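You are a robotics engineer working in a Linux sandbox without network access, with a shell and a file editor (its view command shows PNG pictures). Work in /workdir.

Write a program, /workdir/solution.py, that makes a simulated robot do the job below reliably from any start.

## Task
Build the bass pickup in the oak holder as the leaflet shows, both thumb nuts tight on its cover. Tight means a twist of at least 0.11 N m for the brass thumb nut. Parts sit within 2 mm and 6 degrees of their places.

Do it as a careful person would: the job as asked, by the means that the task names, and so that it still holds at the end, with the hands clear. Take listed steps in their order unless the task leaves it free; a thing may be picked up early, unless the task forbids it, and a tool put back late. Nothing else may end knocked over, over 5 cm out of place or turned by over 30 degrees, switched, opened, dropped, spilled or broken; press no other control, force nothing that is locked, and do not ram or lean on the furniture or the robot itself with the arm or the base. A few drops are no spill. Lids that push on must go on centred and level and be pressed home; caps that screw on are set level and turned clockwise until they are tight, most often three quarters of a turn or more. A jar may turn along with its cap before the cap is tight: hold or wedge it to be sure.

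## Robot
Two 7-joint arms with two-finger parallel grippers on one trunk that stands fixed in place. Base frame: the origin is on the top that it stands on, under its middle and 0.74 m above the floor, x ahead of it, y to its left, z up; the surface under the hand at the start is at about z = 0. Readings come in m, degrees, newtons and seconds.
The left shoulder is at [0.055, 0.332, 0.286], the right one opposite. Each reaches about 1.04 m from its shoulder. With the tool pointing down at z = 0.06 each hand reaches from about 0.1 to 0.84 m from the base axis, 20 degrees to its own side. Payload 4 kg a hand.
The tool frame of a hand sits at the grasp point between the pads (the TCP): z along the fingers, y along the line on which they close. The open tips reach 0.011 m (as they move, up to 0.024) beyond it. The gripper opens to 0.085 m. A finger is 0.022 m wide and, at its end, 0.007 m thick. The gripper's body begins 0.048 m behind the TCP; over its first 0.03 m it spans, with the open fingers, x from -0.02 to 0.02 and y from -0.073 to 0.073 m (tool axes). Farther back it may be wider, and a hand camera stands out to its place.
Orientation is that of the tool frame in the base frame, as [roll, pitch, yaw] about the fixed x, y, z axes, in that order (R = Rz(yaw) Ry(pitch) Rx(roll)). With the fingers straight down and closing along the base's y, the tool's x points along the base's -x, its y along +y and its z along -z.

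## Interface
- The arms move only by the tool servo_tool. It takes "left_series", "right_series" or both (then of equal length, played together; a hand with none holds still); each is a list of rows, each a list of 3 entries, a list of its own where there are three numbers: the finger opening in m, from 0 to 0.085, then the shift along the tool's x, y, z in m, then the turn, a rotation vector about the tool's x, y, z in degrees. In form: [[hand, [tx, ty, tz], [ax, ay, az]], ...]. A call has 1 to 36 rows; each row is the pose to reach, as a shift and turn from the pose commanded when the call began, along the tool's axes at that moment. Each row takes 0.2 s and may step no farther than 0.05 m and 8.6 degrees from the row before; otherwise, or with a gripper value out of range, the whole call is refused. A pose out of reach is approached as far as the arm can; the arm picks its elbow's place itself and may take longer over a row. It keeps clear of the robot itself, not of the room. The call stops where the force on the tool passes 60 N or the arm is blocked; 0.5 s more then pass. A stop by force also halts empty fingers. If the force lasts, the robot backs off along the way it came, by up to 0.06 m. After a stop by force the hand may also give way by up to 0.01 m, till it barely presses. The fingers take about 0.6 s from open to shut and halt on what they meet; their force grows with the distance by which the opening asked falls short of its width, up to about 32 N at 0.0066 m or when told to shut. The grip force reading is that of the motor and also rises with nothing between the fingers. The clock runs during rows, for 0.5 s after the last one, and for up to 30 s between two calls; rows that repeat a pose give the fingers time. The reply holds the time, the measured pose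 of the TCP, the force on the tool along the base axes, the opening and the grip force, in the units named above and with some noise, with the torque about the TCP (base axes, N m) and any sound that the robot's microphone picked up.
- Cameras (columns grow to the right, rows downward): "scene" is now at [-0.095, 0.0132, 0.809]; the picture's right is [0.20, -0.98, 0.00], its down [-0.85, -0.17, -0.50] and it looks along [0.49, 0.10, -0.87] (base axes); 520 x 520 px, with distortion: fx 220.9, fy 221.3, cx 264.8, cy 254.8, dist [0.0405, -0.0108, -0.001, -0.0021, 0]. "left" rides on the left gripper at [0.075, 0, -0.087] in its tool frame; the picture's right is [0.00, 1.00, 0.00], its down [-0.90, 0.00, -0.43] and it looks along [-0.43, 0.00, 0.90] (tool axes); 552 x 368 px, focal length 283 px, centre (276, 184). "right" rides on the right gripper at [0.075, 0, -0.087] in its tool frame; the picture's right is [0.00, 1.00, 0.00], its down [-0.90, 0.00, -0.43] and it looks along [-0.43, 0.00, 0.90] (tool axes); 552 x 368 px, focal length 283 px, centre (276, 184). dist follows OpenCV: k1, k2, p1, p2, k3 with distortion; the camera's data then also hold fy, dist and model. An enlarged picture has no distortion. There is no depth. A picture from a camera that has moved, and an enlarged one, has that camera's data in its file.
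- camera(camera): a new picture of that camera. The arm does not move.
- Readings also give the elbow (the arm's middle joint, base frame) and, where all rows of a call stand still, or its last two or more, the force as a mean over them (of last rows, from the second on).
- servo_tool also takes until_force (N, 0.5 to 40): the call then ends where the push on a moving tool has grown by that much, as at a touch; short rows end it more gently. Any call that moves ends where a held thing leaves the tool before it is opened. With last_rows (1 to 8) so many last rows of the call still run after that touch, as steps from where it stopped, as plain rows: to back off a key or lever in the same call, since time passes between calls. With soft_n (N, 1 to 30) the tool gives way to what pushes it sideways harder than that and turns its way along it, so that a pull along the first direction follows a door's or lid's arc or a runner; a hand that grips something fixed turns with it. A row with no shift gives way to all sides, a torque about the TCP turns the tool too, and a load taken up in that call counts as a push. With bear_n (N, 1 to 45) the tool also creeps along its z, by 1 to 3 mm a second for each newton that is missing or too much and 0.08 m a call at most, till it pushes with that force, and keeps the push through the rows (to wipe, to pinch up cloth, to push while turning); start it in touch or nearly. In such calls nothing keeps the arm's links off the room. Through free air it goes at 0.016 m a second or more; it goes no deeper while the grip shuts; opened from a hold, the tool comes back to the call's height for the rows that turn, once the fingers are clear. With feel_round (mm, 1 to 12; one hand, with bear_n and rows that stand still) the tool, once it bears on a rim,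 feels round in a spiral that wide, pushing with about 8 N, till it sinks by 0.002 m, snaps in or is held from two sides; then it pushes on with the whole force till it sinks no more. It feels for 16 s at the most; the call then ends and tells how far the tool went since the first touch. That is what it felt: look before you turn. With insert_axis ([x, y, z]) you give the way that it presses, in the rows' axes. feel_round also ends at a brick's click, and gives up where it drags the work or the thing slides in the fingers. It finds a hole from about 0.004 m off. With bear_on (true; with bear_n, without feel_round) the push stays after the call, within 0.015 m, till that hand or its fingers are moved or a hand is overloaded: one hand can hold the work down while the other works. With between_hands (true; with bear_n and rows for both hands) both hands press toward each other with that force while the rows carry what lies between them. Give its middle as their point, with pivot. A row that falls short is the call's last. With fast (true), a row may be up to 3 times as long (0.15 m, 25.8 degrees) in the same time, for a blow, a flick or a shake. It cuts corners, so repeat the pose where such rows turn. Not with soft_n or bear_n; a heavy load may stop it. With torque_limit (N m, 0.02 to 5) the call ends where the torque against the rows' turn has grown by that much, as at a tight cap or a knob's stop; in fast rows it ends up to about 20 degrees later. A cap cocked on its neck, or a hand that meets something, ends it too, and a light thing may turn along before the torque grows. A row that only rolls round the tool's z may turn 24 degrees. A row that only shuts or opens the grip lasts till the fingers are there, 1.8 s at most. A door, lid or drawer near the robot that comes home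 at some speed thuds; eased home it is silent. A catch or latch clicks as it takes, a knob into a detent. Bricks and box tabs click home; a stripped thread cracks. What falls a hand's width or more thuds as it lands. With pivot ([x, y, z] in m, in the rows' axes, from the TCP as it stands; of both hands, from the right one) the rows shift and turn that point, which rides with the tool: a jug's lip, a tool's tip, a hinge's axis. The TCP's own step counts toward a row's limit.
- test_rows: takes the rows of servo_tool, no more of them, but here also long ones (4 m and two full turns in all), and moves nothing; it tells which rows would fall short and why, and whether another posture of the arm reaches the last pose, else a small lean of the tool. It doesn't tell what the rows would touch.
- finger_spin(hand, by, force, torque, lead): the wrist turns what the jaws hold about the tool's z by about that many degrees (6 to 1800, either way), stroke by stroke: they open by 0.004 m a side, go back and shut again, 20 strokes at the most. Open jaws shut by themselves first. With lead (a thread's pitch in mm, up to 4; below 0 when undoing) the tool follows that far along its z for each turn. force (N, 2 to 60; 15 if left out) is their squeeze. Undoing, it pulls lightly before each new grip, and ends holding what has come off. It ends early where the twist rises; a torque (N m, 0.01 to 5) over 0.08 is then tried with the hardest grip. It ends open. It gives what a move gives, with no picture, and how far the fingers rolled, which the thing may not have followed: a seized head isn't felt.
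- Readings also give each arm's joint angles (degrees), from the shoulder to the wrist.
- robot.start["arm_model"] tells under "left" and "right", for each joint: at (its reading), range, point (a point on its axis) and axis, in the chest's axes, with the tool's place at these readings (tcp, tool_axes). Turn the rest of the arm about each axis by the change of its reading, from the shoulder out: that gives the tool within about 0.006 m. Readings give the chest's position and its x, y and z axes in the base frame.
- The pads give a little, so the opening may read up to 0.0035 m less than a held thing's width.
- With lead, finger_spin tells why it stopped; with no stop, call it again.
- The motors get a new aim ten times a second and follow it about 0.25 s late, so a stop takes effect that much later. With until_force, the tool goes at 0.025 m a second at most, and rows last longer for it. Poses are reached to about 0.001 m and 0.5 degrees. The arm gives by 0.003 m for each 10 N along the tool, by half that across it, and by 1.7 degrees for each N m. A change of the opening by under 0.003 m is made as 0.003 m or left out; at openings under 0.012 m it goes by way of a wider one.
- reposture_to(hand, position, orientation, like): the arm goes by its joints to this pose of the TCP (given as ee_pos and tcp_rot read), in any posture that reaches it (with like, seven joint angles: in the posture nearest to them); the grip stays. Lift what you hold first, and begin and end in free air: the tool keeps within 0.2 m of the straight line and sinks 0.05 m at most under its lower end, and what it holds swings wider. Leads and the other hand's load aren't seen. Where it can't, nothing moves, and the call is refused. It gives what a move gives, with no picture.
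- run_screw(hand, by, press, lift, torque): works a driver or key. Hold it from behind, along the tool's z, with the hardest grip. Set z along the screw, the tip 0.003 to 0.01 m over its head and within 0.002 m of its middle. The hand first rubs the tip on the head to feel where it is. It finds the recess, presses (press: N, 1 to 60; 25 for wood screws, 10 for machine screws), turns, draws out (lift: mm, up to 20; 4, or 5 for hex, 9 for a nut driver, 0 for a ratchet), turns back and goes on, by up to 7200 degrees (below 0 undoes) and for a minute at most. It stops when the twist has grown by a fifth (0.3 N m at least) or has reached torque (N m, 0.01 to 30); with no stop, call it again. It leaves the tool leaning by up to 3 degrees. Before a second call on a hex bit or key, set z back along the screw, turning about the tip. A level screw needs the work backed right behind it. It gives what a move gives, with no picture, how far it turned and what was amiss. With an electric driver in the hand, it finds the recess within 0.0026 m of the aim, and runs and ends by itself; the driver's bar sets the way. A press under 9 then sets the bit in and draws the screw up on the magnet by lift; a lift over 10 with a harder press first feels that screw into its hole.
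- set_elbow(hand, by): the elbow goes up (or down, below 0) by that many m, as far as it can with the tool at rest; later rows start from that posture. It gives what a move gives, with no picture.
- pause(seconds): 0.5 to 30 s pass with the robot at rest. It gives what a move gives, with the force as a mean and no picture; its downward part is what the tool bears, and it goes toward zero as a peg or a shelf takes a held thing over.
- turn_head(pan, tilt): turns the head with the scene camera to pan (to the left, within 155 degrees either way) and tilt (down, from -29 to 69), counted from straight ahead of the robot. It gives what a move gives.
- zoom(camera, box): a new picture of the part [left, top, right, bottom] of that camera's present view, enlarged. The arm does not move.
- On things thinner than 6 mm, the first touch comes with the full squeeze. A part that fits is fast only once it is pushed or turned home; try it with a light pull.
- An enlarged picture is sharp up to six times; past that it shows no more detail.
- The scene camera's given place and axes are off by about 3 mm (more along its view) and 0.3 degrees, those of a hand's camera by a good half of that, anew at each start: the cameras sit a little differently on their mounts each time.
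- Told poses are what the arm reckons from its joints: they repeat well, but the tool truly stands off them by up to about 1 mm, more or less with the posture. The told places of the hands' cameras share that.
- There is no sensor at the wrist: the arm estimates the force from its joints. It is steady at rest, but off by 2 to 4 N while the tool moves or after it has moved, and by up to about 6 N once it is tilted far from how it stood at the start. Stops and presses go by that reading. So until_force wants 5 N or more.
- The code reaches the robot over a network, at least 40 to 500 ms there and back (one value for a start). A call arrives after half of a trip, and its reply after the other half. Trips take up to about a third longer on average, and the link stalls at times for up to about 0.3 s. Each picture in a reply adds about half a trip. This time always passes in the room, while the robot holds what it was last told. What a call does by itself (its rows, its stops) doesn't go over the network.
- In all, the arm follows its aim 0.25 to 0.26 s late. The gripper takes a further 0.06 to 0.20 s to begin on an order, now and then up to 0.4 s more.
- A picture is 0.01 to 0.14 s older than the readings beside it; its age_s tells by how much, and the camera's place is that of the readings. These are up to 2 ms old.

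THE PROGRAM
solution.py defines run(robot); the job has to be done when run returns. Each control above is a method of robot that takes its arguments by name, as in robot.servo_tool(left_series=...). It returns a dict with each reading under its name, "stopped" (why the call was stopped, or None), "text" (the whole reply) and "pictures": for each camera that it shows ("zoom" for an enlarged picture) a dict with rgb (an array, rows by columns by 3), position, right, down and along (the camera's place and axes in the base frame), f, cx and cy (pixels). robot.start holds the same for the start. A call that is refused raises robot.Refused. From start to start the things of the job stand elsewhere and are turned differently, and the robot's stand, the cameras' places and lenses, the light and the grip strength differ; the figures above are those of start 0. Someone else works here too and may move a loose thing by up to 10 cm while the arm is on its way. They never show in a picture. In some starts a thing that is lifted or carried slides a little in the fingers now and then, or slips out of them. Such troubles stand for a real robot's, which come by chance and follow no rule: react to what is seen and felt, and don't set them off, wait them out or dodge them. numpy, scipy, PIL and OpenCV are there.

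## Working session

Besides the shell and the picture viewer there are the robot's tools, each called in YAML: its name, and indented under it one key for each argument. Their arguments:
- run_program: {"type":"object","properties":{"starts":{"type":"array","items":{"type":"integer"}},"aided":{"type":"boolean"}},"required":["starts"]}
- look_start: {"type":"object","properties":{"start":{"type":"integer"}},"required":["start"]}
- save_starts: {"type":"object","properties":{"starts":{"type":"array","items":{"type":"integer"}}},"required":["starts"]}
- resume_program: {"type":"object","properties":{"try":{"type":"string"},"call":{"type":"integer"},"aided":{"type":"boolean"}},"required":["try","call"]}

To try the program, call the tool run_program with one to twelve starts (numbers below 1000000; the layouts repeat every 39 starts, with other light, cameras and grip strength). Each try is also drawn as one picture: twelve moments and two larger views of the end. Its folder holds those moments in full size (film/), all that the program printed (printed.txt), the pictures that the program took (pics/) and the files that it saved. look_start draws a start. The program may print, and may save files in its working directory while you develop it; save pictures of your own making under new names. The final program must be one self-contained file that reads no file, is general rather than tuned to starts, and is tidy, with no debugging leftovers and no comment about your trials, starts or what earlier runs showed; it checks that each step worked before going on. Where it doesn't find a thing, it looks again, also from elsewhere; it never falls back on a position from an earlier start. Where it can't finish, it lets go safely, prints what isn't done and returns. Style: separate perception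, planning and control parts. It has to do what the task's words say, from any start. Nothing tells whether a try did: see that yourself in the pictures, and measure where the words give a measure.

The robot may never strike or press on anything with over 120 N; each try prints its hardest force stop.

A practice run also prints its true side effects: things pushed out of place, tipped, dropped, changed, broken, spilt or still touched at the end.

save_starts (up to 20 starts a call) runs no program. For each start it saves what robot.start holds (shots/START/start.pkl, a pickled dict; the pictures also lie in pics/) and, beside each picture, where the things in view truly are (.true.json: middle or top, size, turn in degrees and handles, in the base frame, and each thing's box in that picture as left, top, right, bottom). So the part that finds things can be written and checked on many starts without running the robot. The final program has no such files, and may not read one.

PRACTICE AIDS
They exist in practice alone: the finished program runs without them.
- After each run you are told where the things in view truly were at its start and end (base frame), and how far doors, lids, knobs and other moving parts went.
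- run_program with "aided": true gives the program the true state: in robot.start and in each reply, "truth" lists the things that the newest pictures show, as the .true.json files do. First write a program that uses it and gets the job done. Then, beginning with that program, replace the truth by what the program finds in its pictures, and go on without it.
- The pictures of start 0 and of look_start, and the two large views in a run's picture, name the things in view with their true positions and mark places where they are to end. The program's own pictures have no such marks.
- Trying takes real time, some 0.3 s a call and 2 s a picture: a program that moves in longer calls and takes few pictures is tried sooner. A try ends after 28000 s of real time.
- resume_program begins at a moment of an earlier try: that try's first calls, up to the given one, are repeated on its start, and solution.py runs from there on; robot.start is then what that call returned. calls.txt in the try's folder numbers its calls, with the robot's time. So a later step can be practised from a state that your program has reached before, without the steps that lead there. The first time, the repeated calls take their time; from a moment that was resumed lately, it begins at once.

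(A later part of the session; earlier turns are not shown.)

View /workdir/pics/s0.png

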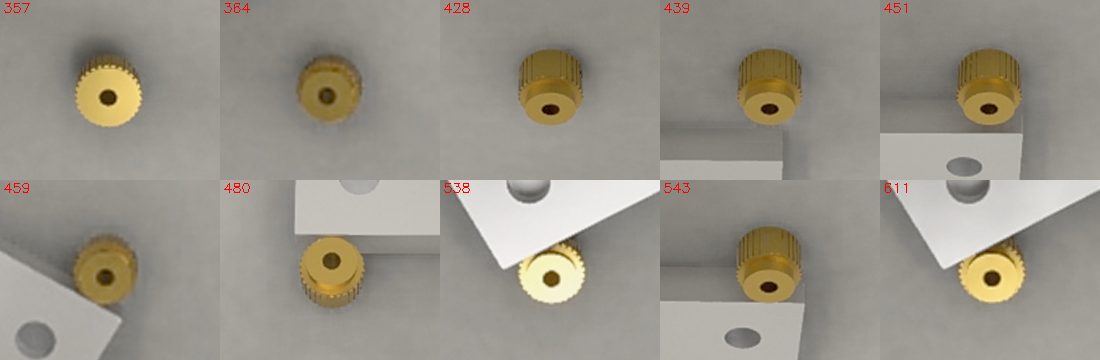

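```bash
cd /workdir && wc -l src/*.py && cat src/41_planner.py
```

```text
   192 src/10_geometry.py
   216 src/20_drawings.py
   233 src/30_perception.py
   413 src/31_finding.py
   274 src/40_kinematics.py
   469 src/41_planner.py
   123 src/50_control.py
   404 src/60_job.py
  2324 total
# ======================================================================================
# Planning: grasps, places and viewpoints
# ======================================================================================

CLUTTER_TOP = 60.0  # nothing in the work area is taller than this
HOVER = 72.0  # the height of the lowest point of the hand and its load between moves
GRIP_HEIGHT = {PLATE: 0.0, MAGNET: 1.6, COIL: 7.5, POLE: 9.0, COVER: 9.0, NUT: 4.0}  # fingertips over the underside
CARRY_WEIGHTS = np.array([1, 1, 1, 1, 0.7, 0.7, 0.3])  # how much each joint counts in the length of a carry
NUT_GRIP = Thing(NUT, shift(z=finger_reach(NUT.width) + GRIP_HEIGHT[NUT]) @ DOWN)
STROKE = 140.0  # how far the hand rolls at a time on a nut; a longer stroke would swing the elbow out
RELEASE = 4.0  # how much wider than a part the fingers open to let it go


@dataclass
class Move:
    """A tool pose to which an arm comes down, from the posture q, with its fingers so far apart."""
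    tool: np.ndarray
    gap: float
    cost: float
    held: Thing = None  # the part in the tool frame, when the fingers are shut
    laden: bool = False  # whether the hand comes with the part or for it
    hover: float = HOVER
    stroke: np.ndarray = None  # the shift by which the shut fingers then draw a part over the bench
    slant: tuple = (0, 0)  # how far the way up from there runs level for each millimetre that it rises
    arm: Arm = None
    q: np.ndarray = None

    def above(self, height):
        return raised(self.tool, height, self.slant)


def wrapped(gap, held=None):
    """The balls round the hand and what it holds."""
    if held is None:
        return hand_balls(gap)
    corners = held.corners()
    return np.vstack([hand_balls(gap), np.c_[np.vstack([corners, (corners[:4] + corners[4:]) / 2]), np.zeros(12)]])


def lowest(tool, balls):
    return (apply(tool, balls[:, :3])[:, 2] - balls[:, 3]).min()


def hand_height(tool, gap, held):
    """The height of the lowest point of the hand and its load, be the fingers nearly shut or wide open."""
    return min(lowest(tool, wrapped(min(gap, 30), held)), lowest(tool, hand_balls(WIDE_OPEN)))


def hand_room(tools, gaps, solids, heights=(0, 6, 14, 26, 44), axial=False):
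    """The least distance between the hand and the solids on the way to each of the tool poses,
    which runs straight down or along the tool's axis."""
    tools, gaps = np.array(tools), np.broadcast_to(gaps, len(tools))
    near = [solids[i] for i in np.flatnonzero(distances(tools[:, :3, 3], solids).min(0) < 230)]
    room = np.full(len(tools), 99.0)
    for gap in np.unique(gaps) if near else ():
        balls, chosen = hand_balls(gap), tools[gaps == gap]
        centres = balls[:, :3] @ chosen[:, :3, :3].swapaxes(1, 2) + chosen[:, None, :3, 3]
        back = -chosen[:, None, :3, 2] if axial else np.array([0, 0, 1])
        room[gaps == gap] = np.min([(distances(centres + height * back, near).min(2) - 1.1 * balls[:, 3]).min(1)
                                    for height in heights], 0)
    return room


def grasp_pose(thing, tip, tilt, skew=0.0):
    """The tool pose that has the fingertips at a point, and the thing as it is held once the pads have squared it up.
    They close along its y axis, unless it is on its edge."""
    azimuth = heading(thing.pose) if thing.on_edge else heading(thing.pose @ turn(z=90)) - 90
    square = shift(*tip) @ turn(z=azimuth) @ DOWN
    to_tool = turn(y=tilt) @ shift(z=-finger_reach(thing.breadth))
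    held = thing.moved(inverse(square @ to_tool))
    if thing.shape is POLE and held.pose[2, 2] > 0:  # either end may be its top
        held.pose = held.pose @ shift(z=thing.shape.height) @ turn(y=180)
    return square @ turn(z=skew) @ to_tool, held


def lying_grasps(thing, awkward):
    """Grasps of a round thing on its side. The hand leans so far toward its top that it can then stand the thing up,
    with the pads and the camera just clear of the bench. The awkward ones only get it out of a tight place."""
    shape = thing.shape
    level = thing.pose @ turn(z=np.degrees(np.arctan2(thing.pose[2, 1], thing.pose[2, 0])))
    ways = [(0, offset, -1.5) for offset in about(8, 4)] if awkward else []
    for tilt in (0, -25, 25) if awkward else (52, -38):
        sine, cosine = abs(turn(y=tilt)[0, [2, 0]])
        offset = 0 if awkward else np.sign(tilt) * (shape.height / 2 + 0.3 - 11 * cosine)
        ways.append((tilt, offset, 0.7 + 11 * sine - shape.width / 2))
    for frame, (tilt, offset, height) in itertools.product((level, level @ turn(z=180)), ways):
        tip = thing.middle + offset * np.cross(frame[:3, 1], (0, 0, 1)) + [0, 0, height]
        tool, held = grasp_pose(Thing(shape, frame), tip, tilt)
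        if awkward or held.pose[2, 2] < 0:
            yield awkward * (abs(offset) / 4 + height + 4), shape.width, tool, held
    if awkward:
        yield from crosswise_grasps(Thing(shape, level))


def crosswise_grasps(thing):
    """Grasps of a round thing on its side from any direction, with the lowest part of the pads on the ground.
    They take it by its ends or its corners, and the deeper it lies between the pads the better."""
    outline = thing.outline()
    for azimuth, tilt, offset in itertools.product(range(0, 360, 10), (0, -12, 12, -25, 25, -45, 45), about(8, 4)):
        sine, cosine = np.sin(np.radians(tilt)), np.cos(np.radians(tilt))
        depth = (thing.shape.width / 2 + offset * sine - 11 * abs(sine)) / cosine
        if depth > -2.5:
            tool = shift(*thing.middle) @ turn(z=azimuth) @ DOWN @ turn(y=tilt)
            tool = tool @ shift(x=offset, z=depth - finger_reach(thing.breadth))
            span = np.ptp(outline @ tool[:3, 1]).round()
            cost = 8 + abs(tilt) / 15 + span / 3 + abs(offset) / 4 + 2 * max(0, 3 - depth)
            yield cost, span, tool, thing.moved(inverse(tool))


def standing_grasps(thing, awkward):
    """Grasps of a thing on its underside or its edge. The awkward ones take a round thing with the edges of the pads,
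    and a long one with the pads at an angle to its sides. One on its head is taken so that it can be turned over."""
    shape = thing.shape
    tall = shape.width if thing.on_edge else shape.height
    overturn = thing.upside_down and not awkward
    if shape.round:
        ways = itertools.product(range(0, 360, 15), (-6, 6) if awkward else [0], [0])
    elif overturn:
        ways = itertools.product((0, 180), (-40, -32), [0])
    elif shape is COVER and thing.on_edge:  # it is hollow but for its ends
        ways = itertools.product((0, 180), (-52, 52), [0])
    else:
        ways = itertools.product((0, 180), about(0.38 * min(shape.length, 104), 13 if awkward else 8),
                                 (-40, -20, 20, 40) if awkward else [0])
    tilts = [-42] if overturn else [0, -10, 10, -20, 20, -30, 30, -42, 42]
    for (spin, offset, skew), tilt in itertools.product(ways, tilts):
        frame = thing.pose @ turn(z=spin)
        height = max(GRIP_HEIGHT[shape], 11 * np.sin(np.radians(abs(tilt))), thing.on_edge * min(tall - 10, 22))
        tip = thing.middle + offset * frame[:3, 0] + [0, 0, height - tall / 2]
        span = thing.breadth / np.cos(np.radians(skew)) + 22 * np.tan(np.radians(abs(skew)))
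        yield abs(tilt) / 5 + abs(offset) / 8 + abs(skew) / 5, span, *grasp_pose(Thing(shape, frame), tip, tilt, skew)


def low_grasps(thing, others):
    """Grasps of a small upright thing by a hand that nearly lies down. It gets in beside its own arm's foot,
    and the farther it keeps from that the better."""
    tip, gap = thing.middle + [0, 0, 10.5 - thing.shape.height / 2], thing.breadth + 5
    for azimuth, swerve in itertools.product(range(360), (0, -12, 12)):
        tool, held = grasp_pose(Thing(thing.shape, thing.pose @ turn(z=azimuth)), tip, 57)
        cost = 18 + max(0, 100 - distances(apply(tool, [0, 0, -100]), ARM_FEET).min()) / 2 + abs(swerve) / 40
        move = Move(tool, gap, cost, held, slant=tuple(turn(z=swerve)[:2, :2] @ -tool[:2, 2]))
        path = [move.above(height) for height in (0, 4, 8, 14, 26, 44)]
        if hand_room(path, gap, others + thing.solids, [0]).min() > 0.3:
            yield move


class Planner:
    def __init__(self, arms):
        self.arms = arms
        self.bench = None

    def other(self, arm):
        return self.arms[1 - self.arms.index(arm)]

    def fixtures(self, arm):
        if self.bench:
            return self.bench.fixtures
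        centres, radii = arm.balls(arm.q, hand_balls(arm.gap))  # the bench has not been seen yet
        left = max(440, (centres[:, 1] + radii).max() + 10)
        return HEAD_POST + ROOM + [layer(100), block((-FAR, FAR), (left, FAR), (-FAR, FAR))] + [
            block((x, FAR), (-FAR, FAR), (-FAR, top)) for x, top in ((130, 210), (470, 290), (640, FAR))]

    def route(self, arm, q, held):
        """Postures that take an arm to q with what it holds, or None. At work, the other arm is always at rest."""
        other = self.other(arm)
        balls = wrapped(held.breadth, held) if held else wrapped(WIDE_OPEN)
        solids = self.fixtures(arm) + [layer(CLUTTER_TOP)]
        return Space(arm, balls, solids, other, REST if self.bench else other.q, bool(held)).route(arm.q, q)

    def low_space(self, arm, move):
        """The space of an arm whose fingers are down among the parts."""
        balls, solids = hand_balls(move.gap), self.bench.fixtures + [layer(0)]
        return Space(arm, balls[balls[:, 3] > 12], solids, self.other(arm), REST, tight=any(move.slant))

    def postures(self, arm, move):
        """The postures from which an arm can make a move, and their costs. The other arm is taken to be at rest."""
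        above = move.above(max(0, move.hover - hand_height(move.tool, move.gap, move.held)))
        present, reached = arm.kinematics.converge(arm.q[None], above)
        q = np.vstack([arm.kinematics.postures(above), present[reached & (abs(present - arm.q).max() < 20)]])
        if len(q):
            balls = wrapped(move.held.breadth, move.held) if move.laden else wrapped(WIDE_OPEN)
            space = Space(arm, balls, self.bench.fixtures + [layer(CLUTTER_TOP - 8)], self.other(arm), REST)
            q = q[space.clearance(q) > 0]
        if not len(q):
            return q, np.zeros(0)
        _, room, slack = self.low_space(arm, move).descents(q, above, move.tool)
        costs = (move.cost + np.maximum(0, 25 - room) / 5 + np.maximum(0, 20 - slack) / 5
                 + np.maximum(0, 10 - abs(q[:, [1, 5]])).sum(1) / 8)
        able = (room > 0) & (slack > JOINT_SLACK)
        return q[able], costs[able]

    def options(self, arm, moves, onward=None):
        """The moves that the arm can make, each in its best posture, the more promising ones first.
        With onward, a function that gives the postures and costs of the move to follow, these count too."""
        for move in sorted(moves, key=lambda move: move.cost + angle_between(arm.tool, move.tool) / 90):
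            later, later_costs = onward(move) if onward else (arm.q[None], np.zeros(1))
            q, costs = self.postures(arm, move) if len(later) else ([], None)
            if len(q):
                carry = norm((q[:, None] - later) * CARRY_WEIGHTS)
                if onward or move.laden:
                    costs = costs + np.where(carry < 150, carry / 45 + later_costs, np.inf).min(1)
                costs = costs + norm(q - arm.q) / 90
                if costs.min() < np.inf:
                    yield replace(move, cost=costs.min(), arm=arm, q=q[costs.argmin()])

    def best(self, arm, moves, onward=None):
        """The cheapest of the first few moves that the arm can make."""
        options = sorted(itertools.islice(self.options(arm, moves, onward), 4), key=lambda move: move.cost)
        return next((move for move in options if self.route(arm, move.q, move.held if move.laden else None)), None)

    def surroundings(self, thing):
        """The solids that fingers which go for this thing must not touch.
        Fixtures are drawn with a margin, which is given up as far as the thing lies within it."""
        fixtures = self.bench.fixtures + ARM_FEET
        margins = np.clip(-distances(thing.outline(), fixtures).min(0), 0, 4)
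        others = solids_of(other for other in self.bench.things if other is not thing)
        return others + [fixture.shrunk(margin) for fixture, margin in zip(fixtures, margins)]

    def grasps(self, thing, awkward=False):
        """The grasps of a loose thing that leave room for the hand. For awkward ones it comes in along its fingers."""
        lying = thing.shape.round and thing.lean > 37
        costs, spans, tools, helds = zip(*(lying_grasps if lying else standing_grasps)(thing, awkward))
        others = self.surroundings(thing)
        shut = hand_room(tools, thing.breadth, others, [0])
        gaps = np.minimum(np.add.outer([16, 9, 5], spans), WIDE_OPEN)
        rooms = np.minimum(shut, [hand_room(tools, gap, others + thing.solids, axial=awkward) for gap in gaps])
        penalties = np.where(rooms > 0.3, np.maximum(0, 4 - rooms) * 1.5 + [[0], [1], [3]], np.inf)
        troubles = self.bench.troubles(thing)  # after a grasp has failed, others get their chance
        penalties += 3 * min(troubles, 3) * np.random.default_rng(troubles).random(len(tools))
        slants = [tuple((awkward * tool[:2, 2] / tool[2, 2]).round(3)) for tool in tools]
        moves = [Move(tools[i], gaps[k, i], costs[i] + penalties[k, i], helds[i], slant=slants[i])
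                 for i, k in enumerate(penalties.argmin(0)) if penalties[k, i] < np.inf]
        return moves + list(low_grasps(thing, others) if awkward and thing.shape.round and not lying else ())

    def release_height(self, tool, seat):
        """How far above this tool pose the fingers have to stay to be clear of the pickup."""
        heights = np.arange(0, 16, 0.5)
        solids = solids_of(self.bench.built)
        room = hand_room([raised(tool, height) for height in heights], seat.shape.width + 1, solids, [0])
        return heights[room < -0.5].max(initial=-0.5) + 0.5

    def placings(self, held, seat, spare=0.0):
        """The moves that bring a part, as it is held, to its seat. With spare, they allow for its sliding a little."""
        lean = np.degrees(np.arccos(np.clip(-held.pose[2, 2], -1, 1)))
        if held.shape is not seat.shape or lean > 24 or abs(held.pose[1, 2]) > 0.08:
            return []
        if seat.shape is NUT and (lean > 5 or abs(held.middle[0]) > 2.5):
            return []
        tools = [self.bench.target(seat) @ turn(z=spin) @ inverse(held.pose) for spin in (0, 180)]
        others = solids_of(self.bench.loose + [self.bench.pole_block])
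        return [Move(tool, seat.shape.width + RELEASE, lean / 4, held, True) for tool in tools
                if self.release_height(tool, seat) <= seat.drop * (1 - spare)
                and hand_room([tool], seat.shape.width + RELEASE, others)[0] > 0]

    def seating(self, held, seat, tool):
        """Of the two tool poses that bring a held part to its seat, the one nearer to that given."""
        tools = [self.bench.target(seat) @ turn(z=spin) @ inverse(held.pose) for spin in (0, 180)]
        return min(tools, key=lambda other: angle_between(tool, other))

    def screwing(self, seat, arms):
        """A move that brings open fingers round the nut at a seat, at the middle of a stroke.
        A rolling hand takes the arm toward its smallest joint angles, so it starts from those."""
        nut = self.bench.target(seat)
        moves = [Move(nut @ turn(z=spin) @ inverse(NUT_GRIP.pose), NUT.width + 10, 0) for spin in range(0, 360, 20)]
        options = [replace(move, cost=cost + norm(q) / 10 + 6 * change, arm=arm, q=q) for change, arm in enumerate(arms)
                   for move in moves for q, cost in zip(*self.postures(arm, move))]
        for margin, move in itertools.product((10, 0), sorted(options, key=lambda move: move.cost)):
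            if all(self.can_go_on(move, move.tool @ turn(z=side * STROKE / 2), margin) for side in SIDES):
                return move
        return None

    def can_go_on(self, move, end, margin=0.0):
        """Whether the arm can take the tool from the end of a move straight on to another pose."""
        q = move.arm.kinematics.converge(move.q[None], move.tool, 5)[0]
        _, room, slack = self.low_space(move.arm, move).descents(q, move.tool, end)
        return room[0] > margin and slack[0] > JOINT_SLACK

    def onward(self, arm, seat):
        """A function that gives, for a grasp, the postures in which the arm easily seats the part, and their costs."""
        known = {}

        def postures(grasp):
            key = (grasp.held.pose.round() + 0.0).tobytes()
            if key not in known:
                found = [self.postures(arm, move) for move in self.placings(grasp.held, seat, spare=0.15)]
                q, costs = (np.concatenate(part) for part in zip((np.zeros((0, 7)), []), *found))
                known[key] = q[costs < 7.5], costs[costs < 7.5]
            return known[key]
        return postures

    def choose(self, things, arms, seat=None, awkward=False):
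        """The best grasp of any of the things, and that thing; with a seat, one that takes it straight there."""
        grasps = [(thing, self.grasps(thing, awkward)) for thing in things if arms and not self.burden(thing)
                  and (not seat or thing.shape is seat.shape and not (thing.askew or thing.on_edge))]
        grasps.sort(key=lambda pair: (min((move.cost for move in pair[1]), default=0) // 2,
                                      apart(pair[0].pose, self.bench.frame)))
        choices = []
        for change, arm in enumerate(arms):
            onward = seat and self.onward(arm, seat)
            for thing, moves in grasps:
                move = self.best(arm, moves, onward)
                if move and move.cost < 6:
                    return thing, move
                choices += [(move.cost + 3 * change, thing, move)] if move else []
        return min(choices, key=lambda choice: choice[0])[1:] if choices else None

    def builders(self, arms):
        """The arms that reach the holder with ease."""
        return [arm for arm in arms if 265 < norm(self.bench.frame[:2, 3] - arm.kinematics.shoulder[:2]) < 650]

    def fetching(self, things, seat, arms):
        """The thing to go for next and the move: a grasp that takes it straight to its seat if there is one,
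        else any grasp, else a stroke that draws it into the open. That also gets its turn where grasps keep failing."""
        builders = self.builders(arms)
        stubborn = [thing for thing in things if self.bench.troubles(thing) % 4 == 3 or thing.on_studs]
        return (self.dragging(stubborn, arms) or self.choose(things, arms, seat) or self.choose(things, builders)
                or self.choose(things, [arm for arm in arms if arm not in builders])
                or self.choose(things, arms, awkward=True) or self.dragging(things, arms) or (None, None))

    def adapted(self, move, before, thing):
        """The move that was planned for a thing, if that is nearly where it was expected and the hand nearly fits."""
        tool = shift(*(thing.middle - before.middle)[:2]) @ move.tool
        others = solids_of(other for other in self.bench.things if other is not thing)
        near = distances(thing.outline(), before.solids).min(1).max() < 3
        return replace(move, tool=tool) if near and hand_room([tool], move.gap, others)[0] > -1.5 else None

    def strokes(self, thing):
        """Shifts that bring a thing into more open ground without running it into anything fixed, the best first."""
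        bench = self.bench
        fixed = solids_of(bench.built + [bench.pole_block]) + bench.fixtures + ARM_FEET
        loose = solids_of(other for other in bench.loose if other is not thing) + [layer(-FAR / 2)]
        outline, rolls = thing.outline(), thing.shape.round and thing.lean > 45

        def ease(stroke):
            path = outline + np.linspace(0, stroke, 7)[:, None]
            room = distances(path, fixed).min((1, 2))
            if room[1:].min() < np.clip(room[0] - 1, -0.3, 2) or not bench.within(thing.middle + stroke[None])[0]:
                return -np.inf
            middle = thing.middle + stroke + [0, 0, 50]
            sideways = abs(np.cross(stroke, thing.pose[:3, 2])[2])
            return (min(distances(middle, bench.fixtures).min(), 120) + min(distances(middle, ARM_FEET).min(), 220)
                    + 4 * min(room[-1], 20) + 3 * min(distances(path[1:], loose).min(), 5)
                    - max(norm(middle - bench.frame[:3, 3]), 200) / 2 - rolls * sideways)

        strokes = [turn(z=angle)[:3, 0] * length for angle in range(0, 360, 20) for length in (35, 70)]
        eases = np.array([ease(stroke) for stroke in strokes])
        return [strokes[k] for k in np.argsort(-eases) if eases[k] > ease(np.zeros(3))]

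    def presses(self, thing, others):
        """Moves that set the lowest edge of the shut fingertips on the top of a thing."""
        top = max(solid.corners()[:, 2].max() for solid in thing.solids if min(solid.half[:2]) > 3)
        tips = grid((-11, 11), (-7, 7), [finger_reach(0)])
        leans = [(0, 0), *itertools.product((20, 35, 48), (0, 90, 180, 270))]
        offsets, moves = about(0.42 * thing.shape.length, 18), []
        for offset, azimuth, (tilt, spin) in itertools.product(offsets, range(0, 360, 15), leans):
            x, y, _ = thing.middle + offset * thing.pose[:3, 0]
            tool = shift(x, y, top) @ turn(z=azimuth) @ DOWN @ turn(y=tilt) @ turn(z=spin)
            heights = apply(tool, tips)[:, 2]
            edge = tips[heights < heights.min() + 0.1].mean(0)
            moves.append(Move(tool @ shift(*-edge), 0, (abs(offset) + tilt + spin % 180 / 3) / 10))
        tools = [move.tool for move in moves]
        rooms = np.minimum(hand_room(tools, 0, others), hand_room(tools, 0, thing.solids, [2]))
        return [move for move, room in zip(moves, rooms) if room > 0]

    @staticmethod
    def rightings(plate, others):
        """Moves that bring the shut fingers beside the raised edge of a plate on its studs, and strokes to roll it."""
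        outward = unit(plate.pose[:3, 2] * [1, 1, 0])
        edge = apply(plate.pose, [0, np.sign(plate.pose[2, 1]) * PLATE.width / 2, 0])
        tips = [edge + 22 * outward + offset * plate.pose[:3, 0] for offset in about(24, 24)]
        tools = [shift(*tip) @ turn(z=azimuth) @ DOWN @ shift(z=-finger_reach(0))
                 for tip in tips for azimuth in range(0, 360, 30)]
        rooms = hand_room([raised(tool, -26) for tool in tools], 0, others + plate.solids)
        return [Move(tool, 0, 0) for tool, room in zip(tools, rooms) if room > 0], [[0, 0, 28] - 75 * outward]

    def dragging(self, things, arms):
        """A thing, and a move that presses on its top and draws it into the open, or one that rolls it over."""
        for thing in itertools.filterfalse(self.burden, things):
            others = self.surroundings(thing)
            if thing.on_studs:
                presses, strokes = self.rightings(thing, others)
            else:
                presses, strokes = self.presses(thing, others), self.strokes(thing)
            moves = [move for arm in arms for move in itertools.islice(self.options(arm, presses), 20)]
            for stroke, move in itertools.product(strokes, sorted(moves, key=lambda move: move.cost)):
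                end = shift(*stroke) @ move.tool
                if self.can_go_on(move, end) and hand_room([end], 0, others) > 0:
                    return thing, replace(move, stroke=stroke)
        return None

    def burden(self, thing):
        """The loose things that rest on this one."""
        return [other for other in self.bench.loose if other is not thing and other.bottom > thing.bottom + 2.5
                and distances(other.middle * [1, 1, 0] + [0, 0, thing.bottom + 2], thing.solids).min() < 1]

    def neighbours(self, thing):
        """The loose things that may be in the way of taking this one, nearest first."""
        gaps = {other: distances(other.corners(), thing.solids).min()
                for other in self.bench.loose if other is not thing}
        return self.burden(thing) or sorted((other for other in gaps if gaps[other] < 35), key=gaps.get)

    def free_spots(self, arm):
        """Spots on the bench that have room for the held part, well apart, the handiest first."""
        bench, reach = self.bench, arm.held.shape.length / 2
        spots = bench.cells[bench.doubt < 0.3] * [1, 1, 0]
        room = distances(spots + [0, 0, 2], solids_of(bench.things)).min(1) - reach
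        open_air = distances(spots + [0, 0, 50], bench.fixtures).min(1)
        spans = np.array([norm(spots[:, :2] - a.kinematics.shoulder[:2]) for a in self.arms])
        builders = [[a in self.builders(self.arms)] for a in self.arms]
        handy = (builders & (spans > 280) & (spans < 660)).any(0) & (spans > 200).all(0)
        costs = (norm(spots - arm.tool[:3, 3]) / 150 + np.maximum(0, 40 - room) / 5 + np.maximum(0, 130 - open_air) / 12
                 + 20 * ~handy + np.maximum(0, abs(spans[self.arms.index(arm)] - 480) - 170) / 25)
        costs += 10 * (norm(spots[:, None] - np.reshape(bench.failures, (-1, 3))) < 60).sum(1)
        costs[(room < 4) | (open_air < reach + 15)] = np.inf
        while np.isfinite(costs).any():
            spot = spots[costs.argmin()]
            yield spot
            costs[norm(spots - spot) < 45] = np.inf

    def leavings(self, arm, spot, attitude):
        """The moves that leave the held part on a spot and in an attitude, turned about the vertical in any way."""
        held, gap = arm.held, max(arm.held.breadth, arm.gap) + 12
        balls = np.vstack([hand_balls(held.breadth), hand_balls(gap)])
        tools = [shift(*spot) @ turn(z=spin) @ attitude @ inverse(held.pose) for spin in range(0, 360, 30)]
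        tools = [raised(tool, max(0, 0.3 - lowest(tool, balls))) for tool in tools
                 if tool[2, 2] < (-0.5 if tool[2, 3] < 95 else -0.15)]
        rooms = hand_room(tools, gap, solids_of(self.bench.things)) if tools else []
        return [Move(tool, gap, 0, held, True) for tool, room in zip(tools, rooms) if room > 3]

    def setting_down(self, arm):
        """A move that leaves the held part, upright if it can be, where it is easily taken to its seat or stood up.
        A long part that is held on its edge or its head is leaned so far that it settles the right way up."""
        held, spare = arm.held, None
        seat = next((seat for seat in self.bench.seats if seat.pose is None), None)
        seat = seat if seat and seat.shape is held.shape else None
        upright, *others = attitudes(held.shape)
        if not held.shape.round:
            others.insert(0, resting(held.shape, turn(y=-60) if held.pose[2, 2] > 0.5 else turn(x=45)))
        for attitude in [upright] + [rest @ turn(z=spin) for rest in others for spin in (0, 180)]:
            lying = held.shape.round and attitude is not upright
            for spot in itertools.islice(self.free_spots(arm), 14):
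                moves = self.leavings(arm, spot, attitude)
                handy = [move for move in moves if not lying or self.choose([held.moved(move.tool)], self.arms)]
                move = self.best(arm, handy)
                if move and (lying or self.choose([held.moved(move.tool)], self.arms, seat)):
                    return move
                spare = spare or self.best(arm, moves)
            if spare:
                self.bench.failures.append(held.moved(spare.tool).middle)
                return spare
        return None

    @staticmethod
    def straight_down(arm):
        """The move that leaves the held part right under the hand."""
        tool = raised(arm.aim, -arm.held.moved(arm.aim).bottom)
        return Move(tool, arm.gap + RELEASE + 2, 0, arm=arm, q=arm.q)

    def viewpoint(self, point, distance, arms, azimuths=range(0, 360, 30), slants=(-15, 10, -38, 35)):
        """A move that puts a hand's camera at a distance from a point on the bench, with a clear line of sight."""
        moves = []
        for azimuth, slant in itertools.product(azimuths, slants):
            camera = shift(*point) @ turn(z=azimuth) @ DOWN @ turn(y=slant) @ turn(z=90) @ shift(z=-distance)
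            if distances(np.linspace(camera[:3, 3], point, 12)[:-1], self.bench.fixtures).min() > 5:
                tool = camera @ turn(x=-8) @ inverse(CAMERA_MOUNT)
                moves.append(Move(tool, WIDE_OPEN, abs(slant + 15) / 12, hover=0))
        return next(filter(None, (self.best(arm, moves) for arm in arms)), None)
```

```bash
cd /workdir && cat src/60_job.py
```

```text
# ======================================================================================
# The job
# ======================================================================================

TIGHT = 0.15  # newton metres from which a nut counts as tight; the task asks for 0.11 at least
FIRM = 0.22  # newton metres for the last stroke on a nut; a weak grip slides before that
PITCH = 0.7  # of the studs' thread
STROKES = 36  # twice as many as a nut needs
ATTEMPTS = 80  # steps for each part
PATIENCE = 12  # how often the same setback is borne for one part
MISHAPS = (Setback, ValueError, cv2.error)  # a measurement that breaks down on a poor picture is a setback too


class Job:
    def __init__(self, robot):
        self.rig = Rig(robot)
        self.planner = Planner(self.rig.arms)
        self.arm = self.rig.arms[0]  # the one at work; the other waits at rest
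        self.bench = None
        self.tight = set()  # the seats of the nuts that were felt to be tight
        self.unseen = None  # where a part has left the hand and has not been looked at since

    @property
    def arms(self):
        return [self.arm, self.planner.other(self.arm)]

    # Getting about

    def check_grip(self):
        arm = self.arm
        if arm.held and not arm.grips(arm.held):
            lost, arm.held = arm.held.moved(arm.tool), None
            self.unseen = lost.middle * [1, 1, 0] + [0, 0, 20]
            raise Setback(f'the {lost.shape.name} has slipped out of the fingers')

    def rise(self, slant=(0, 0)):
        """Takes the hand up out of the clutter; an empty one then opens wide, to clear its view."""
        arm = self.arm
        missing = HOVER - hand_height(arm.aim, arm.gap, arm.held)
        if missing > 5:
            self.rig.move(arm, raised(arm.aim, missing, slant), stride=10)
        self.check_grip()
        if not arm.held and arm.asked_gap < WIDE_OPEN:
            self.rig.set_fingers(arm, WIDE_OPEN)

    def travel(self, arm, q):
        if arm is not self.arm:
            self.travel(self.arm, REST)
            self.arm = arm
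        for _ in range(4):
            if abs(arm.q - q).max() < 1:
                return
            for posture in self.planner.route(arm, q, arm.held) or ():
                self.rig.hop(arm, posture)
                self.check_grip()
                if abs(arm.q - posture).max() > 12:
                    break
            else:
                if norm(arm.tool[:3, 3] - arm.kinematics.forward(q)[:3, 3]) < 5:
                    return
        raise Setback(f'the {arm.name} arm has no way to its next place')

    def over(self, move):
        """Whether the arm is near enough to the top of a move to go on without changing its posture."""
        arm = self.arm
        top = move.above(arm.tool[2, 3] - move.tool[2, 3])
        return (move.arm is arm and abs(move.q - arm.q).max() < 25
                and apart(arm.tool, top) < 15 and angle_between(arm.tool, top) < 8)

    def line_up(self, move):
        self.rig.move(self.arm, move.above(self.arm.aim[2, 3] - move.tool[2, 3]), stride=8)

    # Looking

    def get_ready(self):
        """Takes both arms out of the way and finds how their cameras sit."""
        for arm in self.rig.arms[::-1]:
            self.arm = arm
            self.travel(arm, REST)
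            for gap in (WIDE_OPEN, 70, 55):
                self.rig.set_fingers(arm, gap)
                camera, support = locate_camera(self.rig.finger_view(arm), arm.gap)
                if support > SURE:
                    arm.camera = camera
                    break
            else:
                raise Setback(f'the {arm.name} camera does not show the fingers')
            self.rise()

    def find_holder(self):
        for ys in ((-100, 750), (-100, 350), (100, 550), (300, 750), (-500, 0), (-750, -300)):
            seen = find(self.rig.overlook(grid((150, 470), ys)), HOLDER, lambda points: abs(points[:, 0] - 330) < 220)
            for holder in sorted(seen, key=lambda thing: -thing.support):
                holder = settle(self.rig.overlook(holder.corners(30)), holder, 6, 3)
                if holder.support > SURE:
                    return holder
        raise Setback('the holder is not to be seen')

    def survey(self):
        """Maps the work place from the head, then puts the map right by close looks."""
        bench = self.bench = self.planner.bench = Bench(self.find_holder())
        hidden = [thing for thing in (bench.leaflet, bench.pole_block)
                  if not locate(self.rig.overlook(thing.corners(50)), thing)]
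        for x, y, _ in grid((-200, 0, 200), (-240, 0, 240)):
            bench.observe(self.rig.overlook(apply(bench.axes, grid((x - 135, x + 135), (y - 150, y + 150), (0, 20)))))
        views = (self.look_at(bench.frame[:3, 3], distance) for distance in (250, 210, 300))
        if not any(bench.register(view, reach=16) for view in views):
            raise Setback('the holder cannot be measured')
        bench.follow()
        for thing in hidden:
            with contextlib.suppress(Setback):
                locate(self.look_from(thing.middle, 280, thing.corners(50)), thing)

    def look_from(self, point, distance, points, **directions):
        move = self.planner.viewpoint(point, distance, self.arms, **directions)
        if not move:
            raise Setback('a place is out of sight of the hands')
        self.travel(move.arm, move.q)
        return self.rig.look(self.arm, points)

    def look_at(self, point, distance=250):
        return self.look_from(point, distance, point + grid((-110, 110), (-110, 110)))

    def search(self, seat):
        """The loose parts for a seat that have given the least trouble. If none is known, or only such as
        have given much, the hand looks for others, in the likeliest places first."""
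        bench = self.bench
        for looks in range(7):
            things = [thing for thing in bench.loose if thing.shape is seat.shape]
            least = min(map(bench.troubles, things), default=None)
            if things and (least < 3 or looks > 1):
                return [thing for thing in things if bench.troubles(thing) == least]
            with contextlib.suppress(Setback):
                bench.observe(self.look_at(bench.likeliest()))
        self.unseen = bench.target(seat)[:3, 3]  # it may be in its seat after all
        raise Setback(f'no {seat.shape.name} is to be found')

    # Handling

    def next_part(self, seat):
        """The part to go for, and the move if it has one; it may be a neighbour that is in the way."""
        planner, things = self.planner, self.bench.strays or self.search(seat)
        thing, move = planner.fetching(things, seat, self.arms)
        if not move:
            neighbours = [other for thing in things for other in planner.neighbours(thing)]
            thing, move = planner.fetching(neighbours, None, self.arms)
        return thing or random.choice(things), move

    def approach(self, thing, move, seat):
        """Goes to a part, and gives the move for it once a close look has borne it out."""
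        for visit in range(3):
            if not move:
                break
            before = replace(thing)
            self.travel(move.arm, move.q)
            self.bench.observe(self.rig.look(self.arm, thing.corners(35)))
            if thing not in self.bench.loose:
                raise Setback(f'the {thing.shape.name} has gone from its place')
            adapted = self.planner.adapted(move, before, thing)
            _, move = self.planner.fetching([thing], seat, self.arms)
            if move and self.over(move):
                return move
            if adapted and (visit or not move):
                return adapted
        raise Setback(f'the {thing.shape.name} cannot be got at')

    def pick(self, thing, move):
        arm, rig = self.arm, self.rig
        arm.asked_gap = move.gap
        self.line_up(move)
        if rig.lower(arm, move.tool) < 2:
            rig.set_fingers(arm, 0)
            if arm.grips(move.held):
                self.bench.loose.remove(thing)
                arm.held = move.held
            else:
                rig.set_fingers(arm, max(move.gap, arm.gap + RELEASE))
        self.rise(move.slant)
        if not arm.held:
            raise Setback(f'the fingers did not get hold of the {thing.shape.name}')

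    def drag(self, thing, move):
        """Draws a part over the bench with the shut fingertips on its top."""
        arm, rig = self.arm, self.rig
        self.bench.failures.append(thing.middle)
        arm.asked_gap = 0.0
        self.line_up(move)
        self.unseen = thing.middle + move.stroke / 2
        depth = 4 + thing.askew * (thing.top - thing.bottom) / 2
        if rig.lower(arm, raised(move.tool, -depth), force=8, stride=3) < depth + 3:
            rig.move(arm, raised(arm.aim, -2))
            rig.move(arm, shift(*move.stroke) @ arm.aim, stride=3, until_force=24)
            thing.pose = shift(*(arm.tool - move.tool)[:2, 3]) @ thing.pose

    def fetch(self, seat):
        """Picks up a part, or draws it into the open; if that fails, its place is looked at afresh."""
        thing, move = self.next_part(seat)
        try:
            move = self.approach(thing, move, seat)
            (self.pick if move.stroke is None else self.drag)(thing, move)
        except Setback:
            self.bench.forget(thing)
            self.unseen = thing.middle
            raise

    def let_go(self, gap):
        self.rig.set_fingers(self.arm, gap)
        thing, self.arm.held = self.arm.held.moved(self.arm.tool), None
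        return thing

    def set_down(self):
        """Leaves the held part on a free spot, to be taken afresh."""
        arm, bench = self.arm, self.bench
        move = self.planner.setting_down(arm) or self.planner.straight_down(arm)
        self.travel(arm, move.q)
        height = self.rig.lower(arm, raised(move.tool, -2))
        self.check_grip()
        if height > 7:
            bench.doubt[norm(bench.cells - arm.held.moved(move.tool).middle) < 50] = 1
            raise Setback(f'the spot for the {arm.held.shape.name} is taken')
        thing = self.let_go(move.gap)
        if thing.shape.round or thing.lean < 30:
            bench.loose.append(thing.moved(shift(z=-thing.bottom)))
        else:
            self.unseen = thing.middle
            self.rig.move(arm, arm.aim @ shift(z=-35), stride=5)  # it leans on a finger until that is drawn back

    def aim(self, seat):
        """Measures the held part and the pickup in one picture; tells whether the part showed as it should."""
        arm, bench = self.arm, self.bench
        seated = Thing(seat.shape, bench.target(seat))
        view = self.rig.look(arm, np.vstack([seated.corners(25), arm.held.moved(arm.tool).corners(5)]))
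        arm.held = measure_held(view, arm.tool, arm.held)
        blockers = arm.held.moved(arm.tool).solids
        view.usable &= view.beside(blockers)
        if bench.register(view, blockers) and seat.host.host:
            bench.remeasure(view, seat.host)
        return arm.held.support > 0.25

    def bring(self, seat):
        """Takes the held part to above its seat; gives the move into it, or None if this grip has none."""
        arm = self.arm
        for visit in range(4):
            move = self.planner.best(arm, self.planner.placings(arm.held, seat))
            if not move or visit and self.over(move):
                return move
            self.travel(arm, move.q)
            if not self.aim(seat):
                break
        return None

    def insert(self, seat, move):
        """Lowers the held part into its seat, gently; tells whether it went all the way."""
        arm, rig, planner = self.arm, self.rig, self.planner
        self.line_up(move)
        for nudge in ((0, 0), (0, 0), (1, 0), (-1, 0), (0, 0.7), (0, -0.7), (2, 0), (-2, 0)):
            rig.lower(arm, raised(planner.seating(arm.held, seat, arm.tool), seat.entry + 4), stride=8)
            self.check_grip()
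            if not self.aim(seat) or not planner.placings(arm.held, seat):
                break
            goal = planner.seating(arm.held, seat, arm.tool) @ shift(*nudge)
            rig.move(arm, rig.trimmed(arm, raised(goal, seat.entry + 3)))
            stop = planner.release_height(goal, seat)
            for _ in range(2):
                height = stop - 1 + rig.lower(arm, rig.trimmed(arm, raised(goal, stop - 1)), force=6, stride=1)
                self.check_grip()
                if height < stop + seat.slack:
                    return True
                if height > seat.entry - 2:
                    break
            rig.move(arm, raised(arm.aim, max(3, seat.entry + 4 - height)), stride=3)
        return False

    def tighten(self, seat, loosen=0):
        """Screws down the nut on a stud, after some strokes the other way, until it is tight in two strokes running."""
        move = self.planner.screwing(seat, self.arms)
        if not move:
            raise Setback(f'the {seat.name} cannot be got at')
        self.travel(move.arm, move.q)
        arm, rig, bench = self.arm, self.rig, self.bench
        bench.register(rig.look(arm, Thing(NUT, bench.target(seat)).corners(25)))
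        self.unseen = bench.target(seat)[:3, 3]
        move.tool[:3, 3] = self.planner.seating(NUT_GRIP, seat, move.tool)[:3, 3]
        arm.asked_gap, stops = move.gap, 0
        self.line_up(move)
        if rig.lower(arm, move.tool) > 3:
            raise Setback(f'the fingers did not get round the {seat.name}')
        for stroke in [-STROKE] * loosen + [STROKE] * STROKES:
            rig.move(arm, move.tool @ turn(z=-stroke / 2))
            stop = rig.spin(arm, stroke, TIGHT if stops < 2 else FIRM, PITCH)
            if stops == 2:
                return self.tight.add(seat)
            if arm.gap < NUT.width or 'nothing' in stop or 'blocked' in stop:
                break
            stops = stops + 1 if stroke > 0 and 'torque asked' in stop else 0
        raise Setback(f'the {seat.name} did not get tight')

    def place(self, seat):
        """Puts the held part into its seat, or sets it down where it is easier to take or out of the way."""
        move = self.bring(seat)
        if not move:
            return self.set_down()
        self.unseen = self.bench.target(seat)[:3, 3]
        if not self.insert(seat, move):
            self.rise()
            return self.set_down()
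        self.let_go(move.gap)
        if seat.shape is NUT:
            self.rise()
            self.tighten(seat)

    def confirm(self, seat):
        """A part counts as seated only once it is seen to be. A long one needs a view from the side for that."""
        bench = self.bench
        part = Thing(seat.shape, bench.target(seat))
        for swerve in (None, 20) if seat.shape.round else (0, 25):
            if swerve is None:
                view = self.rig.look(self.arm, part.corners(25))
            else:
                azimuths = heading(bench.frame) + swerve + np.array([90, -90])
                view = self.look_from(part.middle, 190, part.corners(15), azimuths=azimuths, slants=(-38, 35, -28))
            bench.register(view, part.solids)
            seen, seated = bench.inspect(view, seat)
            if seated:
                return bench.accept(view, seat)
        seat.pose = None
        if seat.shape is NUT and seen.support > SURE:
            self.tight.discard(seat)
            seat.pose = inverse(bench.frame) @ seen.pose
        elif seat in self.tight:
            bench.accept(view, seat)
        elif seen.support > SURE and not seat.shape.round and possible(seen, bench.built):
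            bench.loose.append(seen)

    def review(self, seat):
        """Looks where a part has left the hand: it may be in its seat, on the pickup or on the bench."""
        bench, point = self.bench, self.unseen
        if norm(point - bench.target(seat)[:3, 3]) < 70:
            self.confirm(seat)
        self.unseen = None
        if seat.pose is None:
            bench.suspect(point)
            bench.observe(self.look_at(point, 210))

    def attempt(self, seat):
        self.rise()
        if self.arm.held:
            self.place(seat)
        elif self.unseen is not None:
            self.review(seat)
        elif seat.pose is None:
            self.fetch(seat)
        else:
            self.tighten(seat, loosen=2)

    def done(self, seat):
        return self.unseen is None and seat.pose is not None and (seat.shape is not NUT or seat in self.tight)

    def build(self):
        for seat in self.bench.seats[1:]:
            setbacks = Counter()
            for _ in range(ATTEMPTS):
                try:
                    self.attempt(seat)
                except MISHAPS as setback:
                    setbacks[str(setback)] += 1
                if self.done(seat) or PATIENCE in setbacks.values():
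                    break
            if not self.done(seat):
                trouble = max(setbacks, key=setbacks.get, default='it does not sit right')
                raise Setback(f'the {seat.name} could not be put in: {trouble}')

    def finish(self):
        """Lets go safely and takes the hand away."""
        arm = self.arm
        with contextlib.suppress(*MISHAPS):
            if arm.held:
                self.rise()
                self.set_down()
        with contextlib.suppress(Setback):
            if arm.held:
                move = self.planner.straight_down(arm)
                self.rig.lower(arm, move.tool)
                self.let_go(move.gap)
            if self.bench:
                self.rise()
            self.travel(arm, REST)

    def undone(self):
        seats = self.bench.seats if self.bench else leaflet_steps()
        return [seat.name for seat in seats if seat.pose is None or seat.shape is NUT and seat not in self.tight]


def run(robot):
    job = Job(robot)
    try:
        job.get_ready()
        job.survey()
        job.build()
    except MISHAPS as reason:
        print(f'Giving up: {reason}.')
    job.finish()
    undone = job.undone()
    print(f'Not done: {", ".join(undone)}.' if undone else 'The pickup is built and both thumb nuts are tight.')
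```

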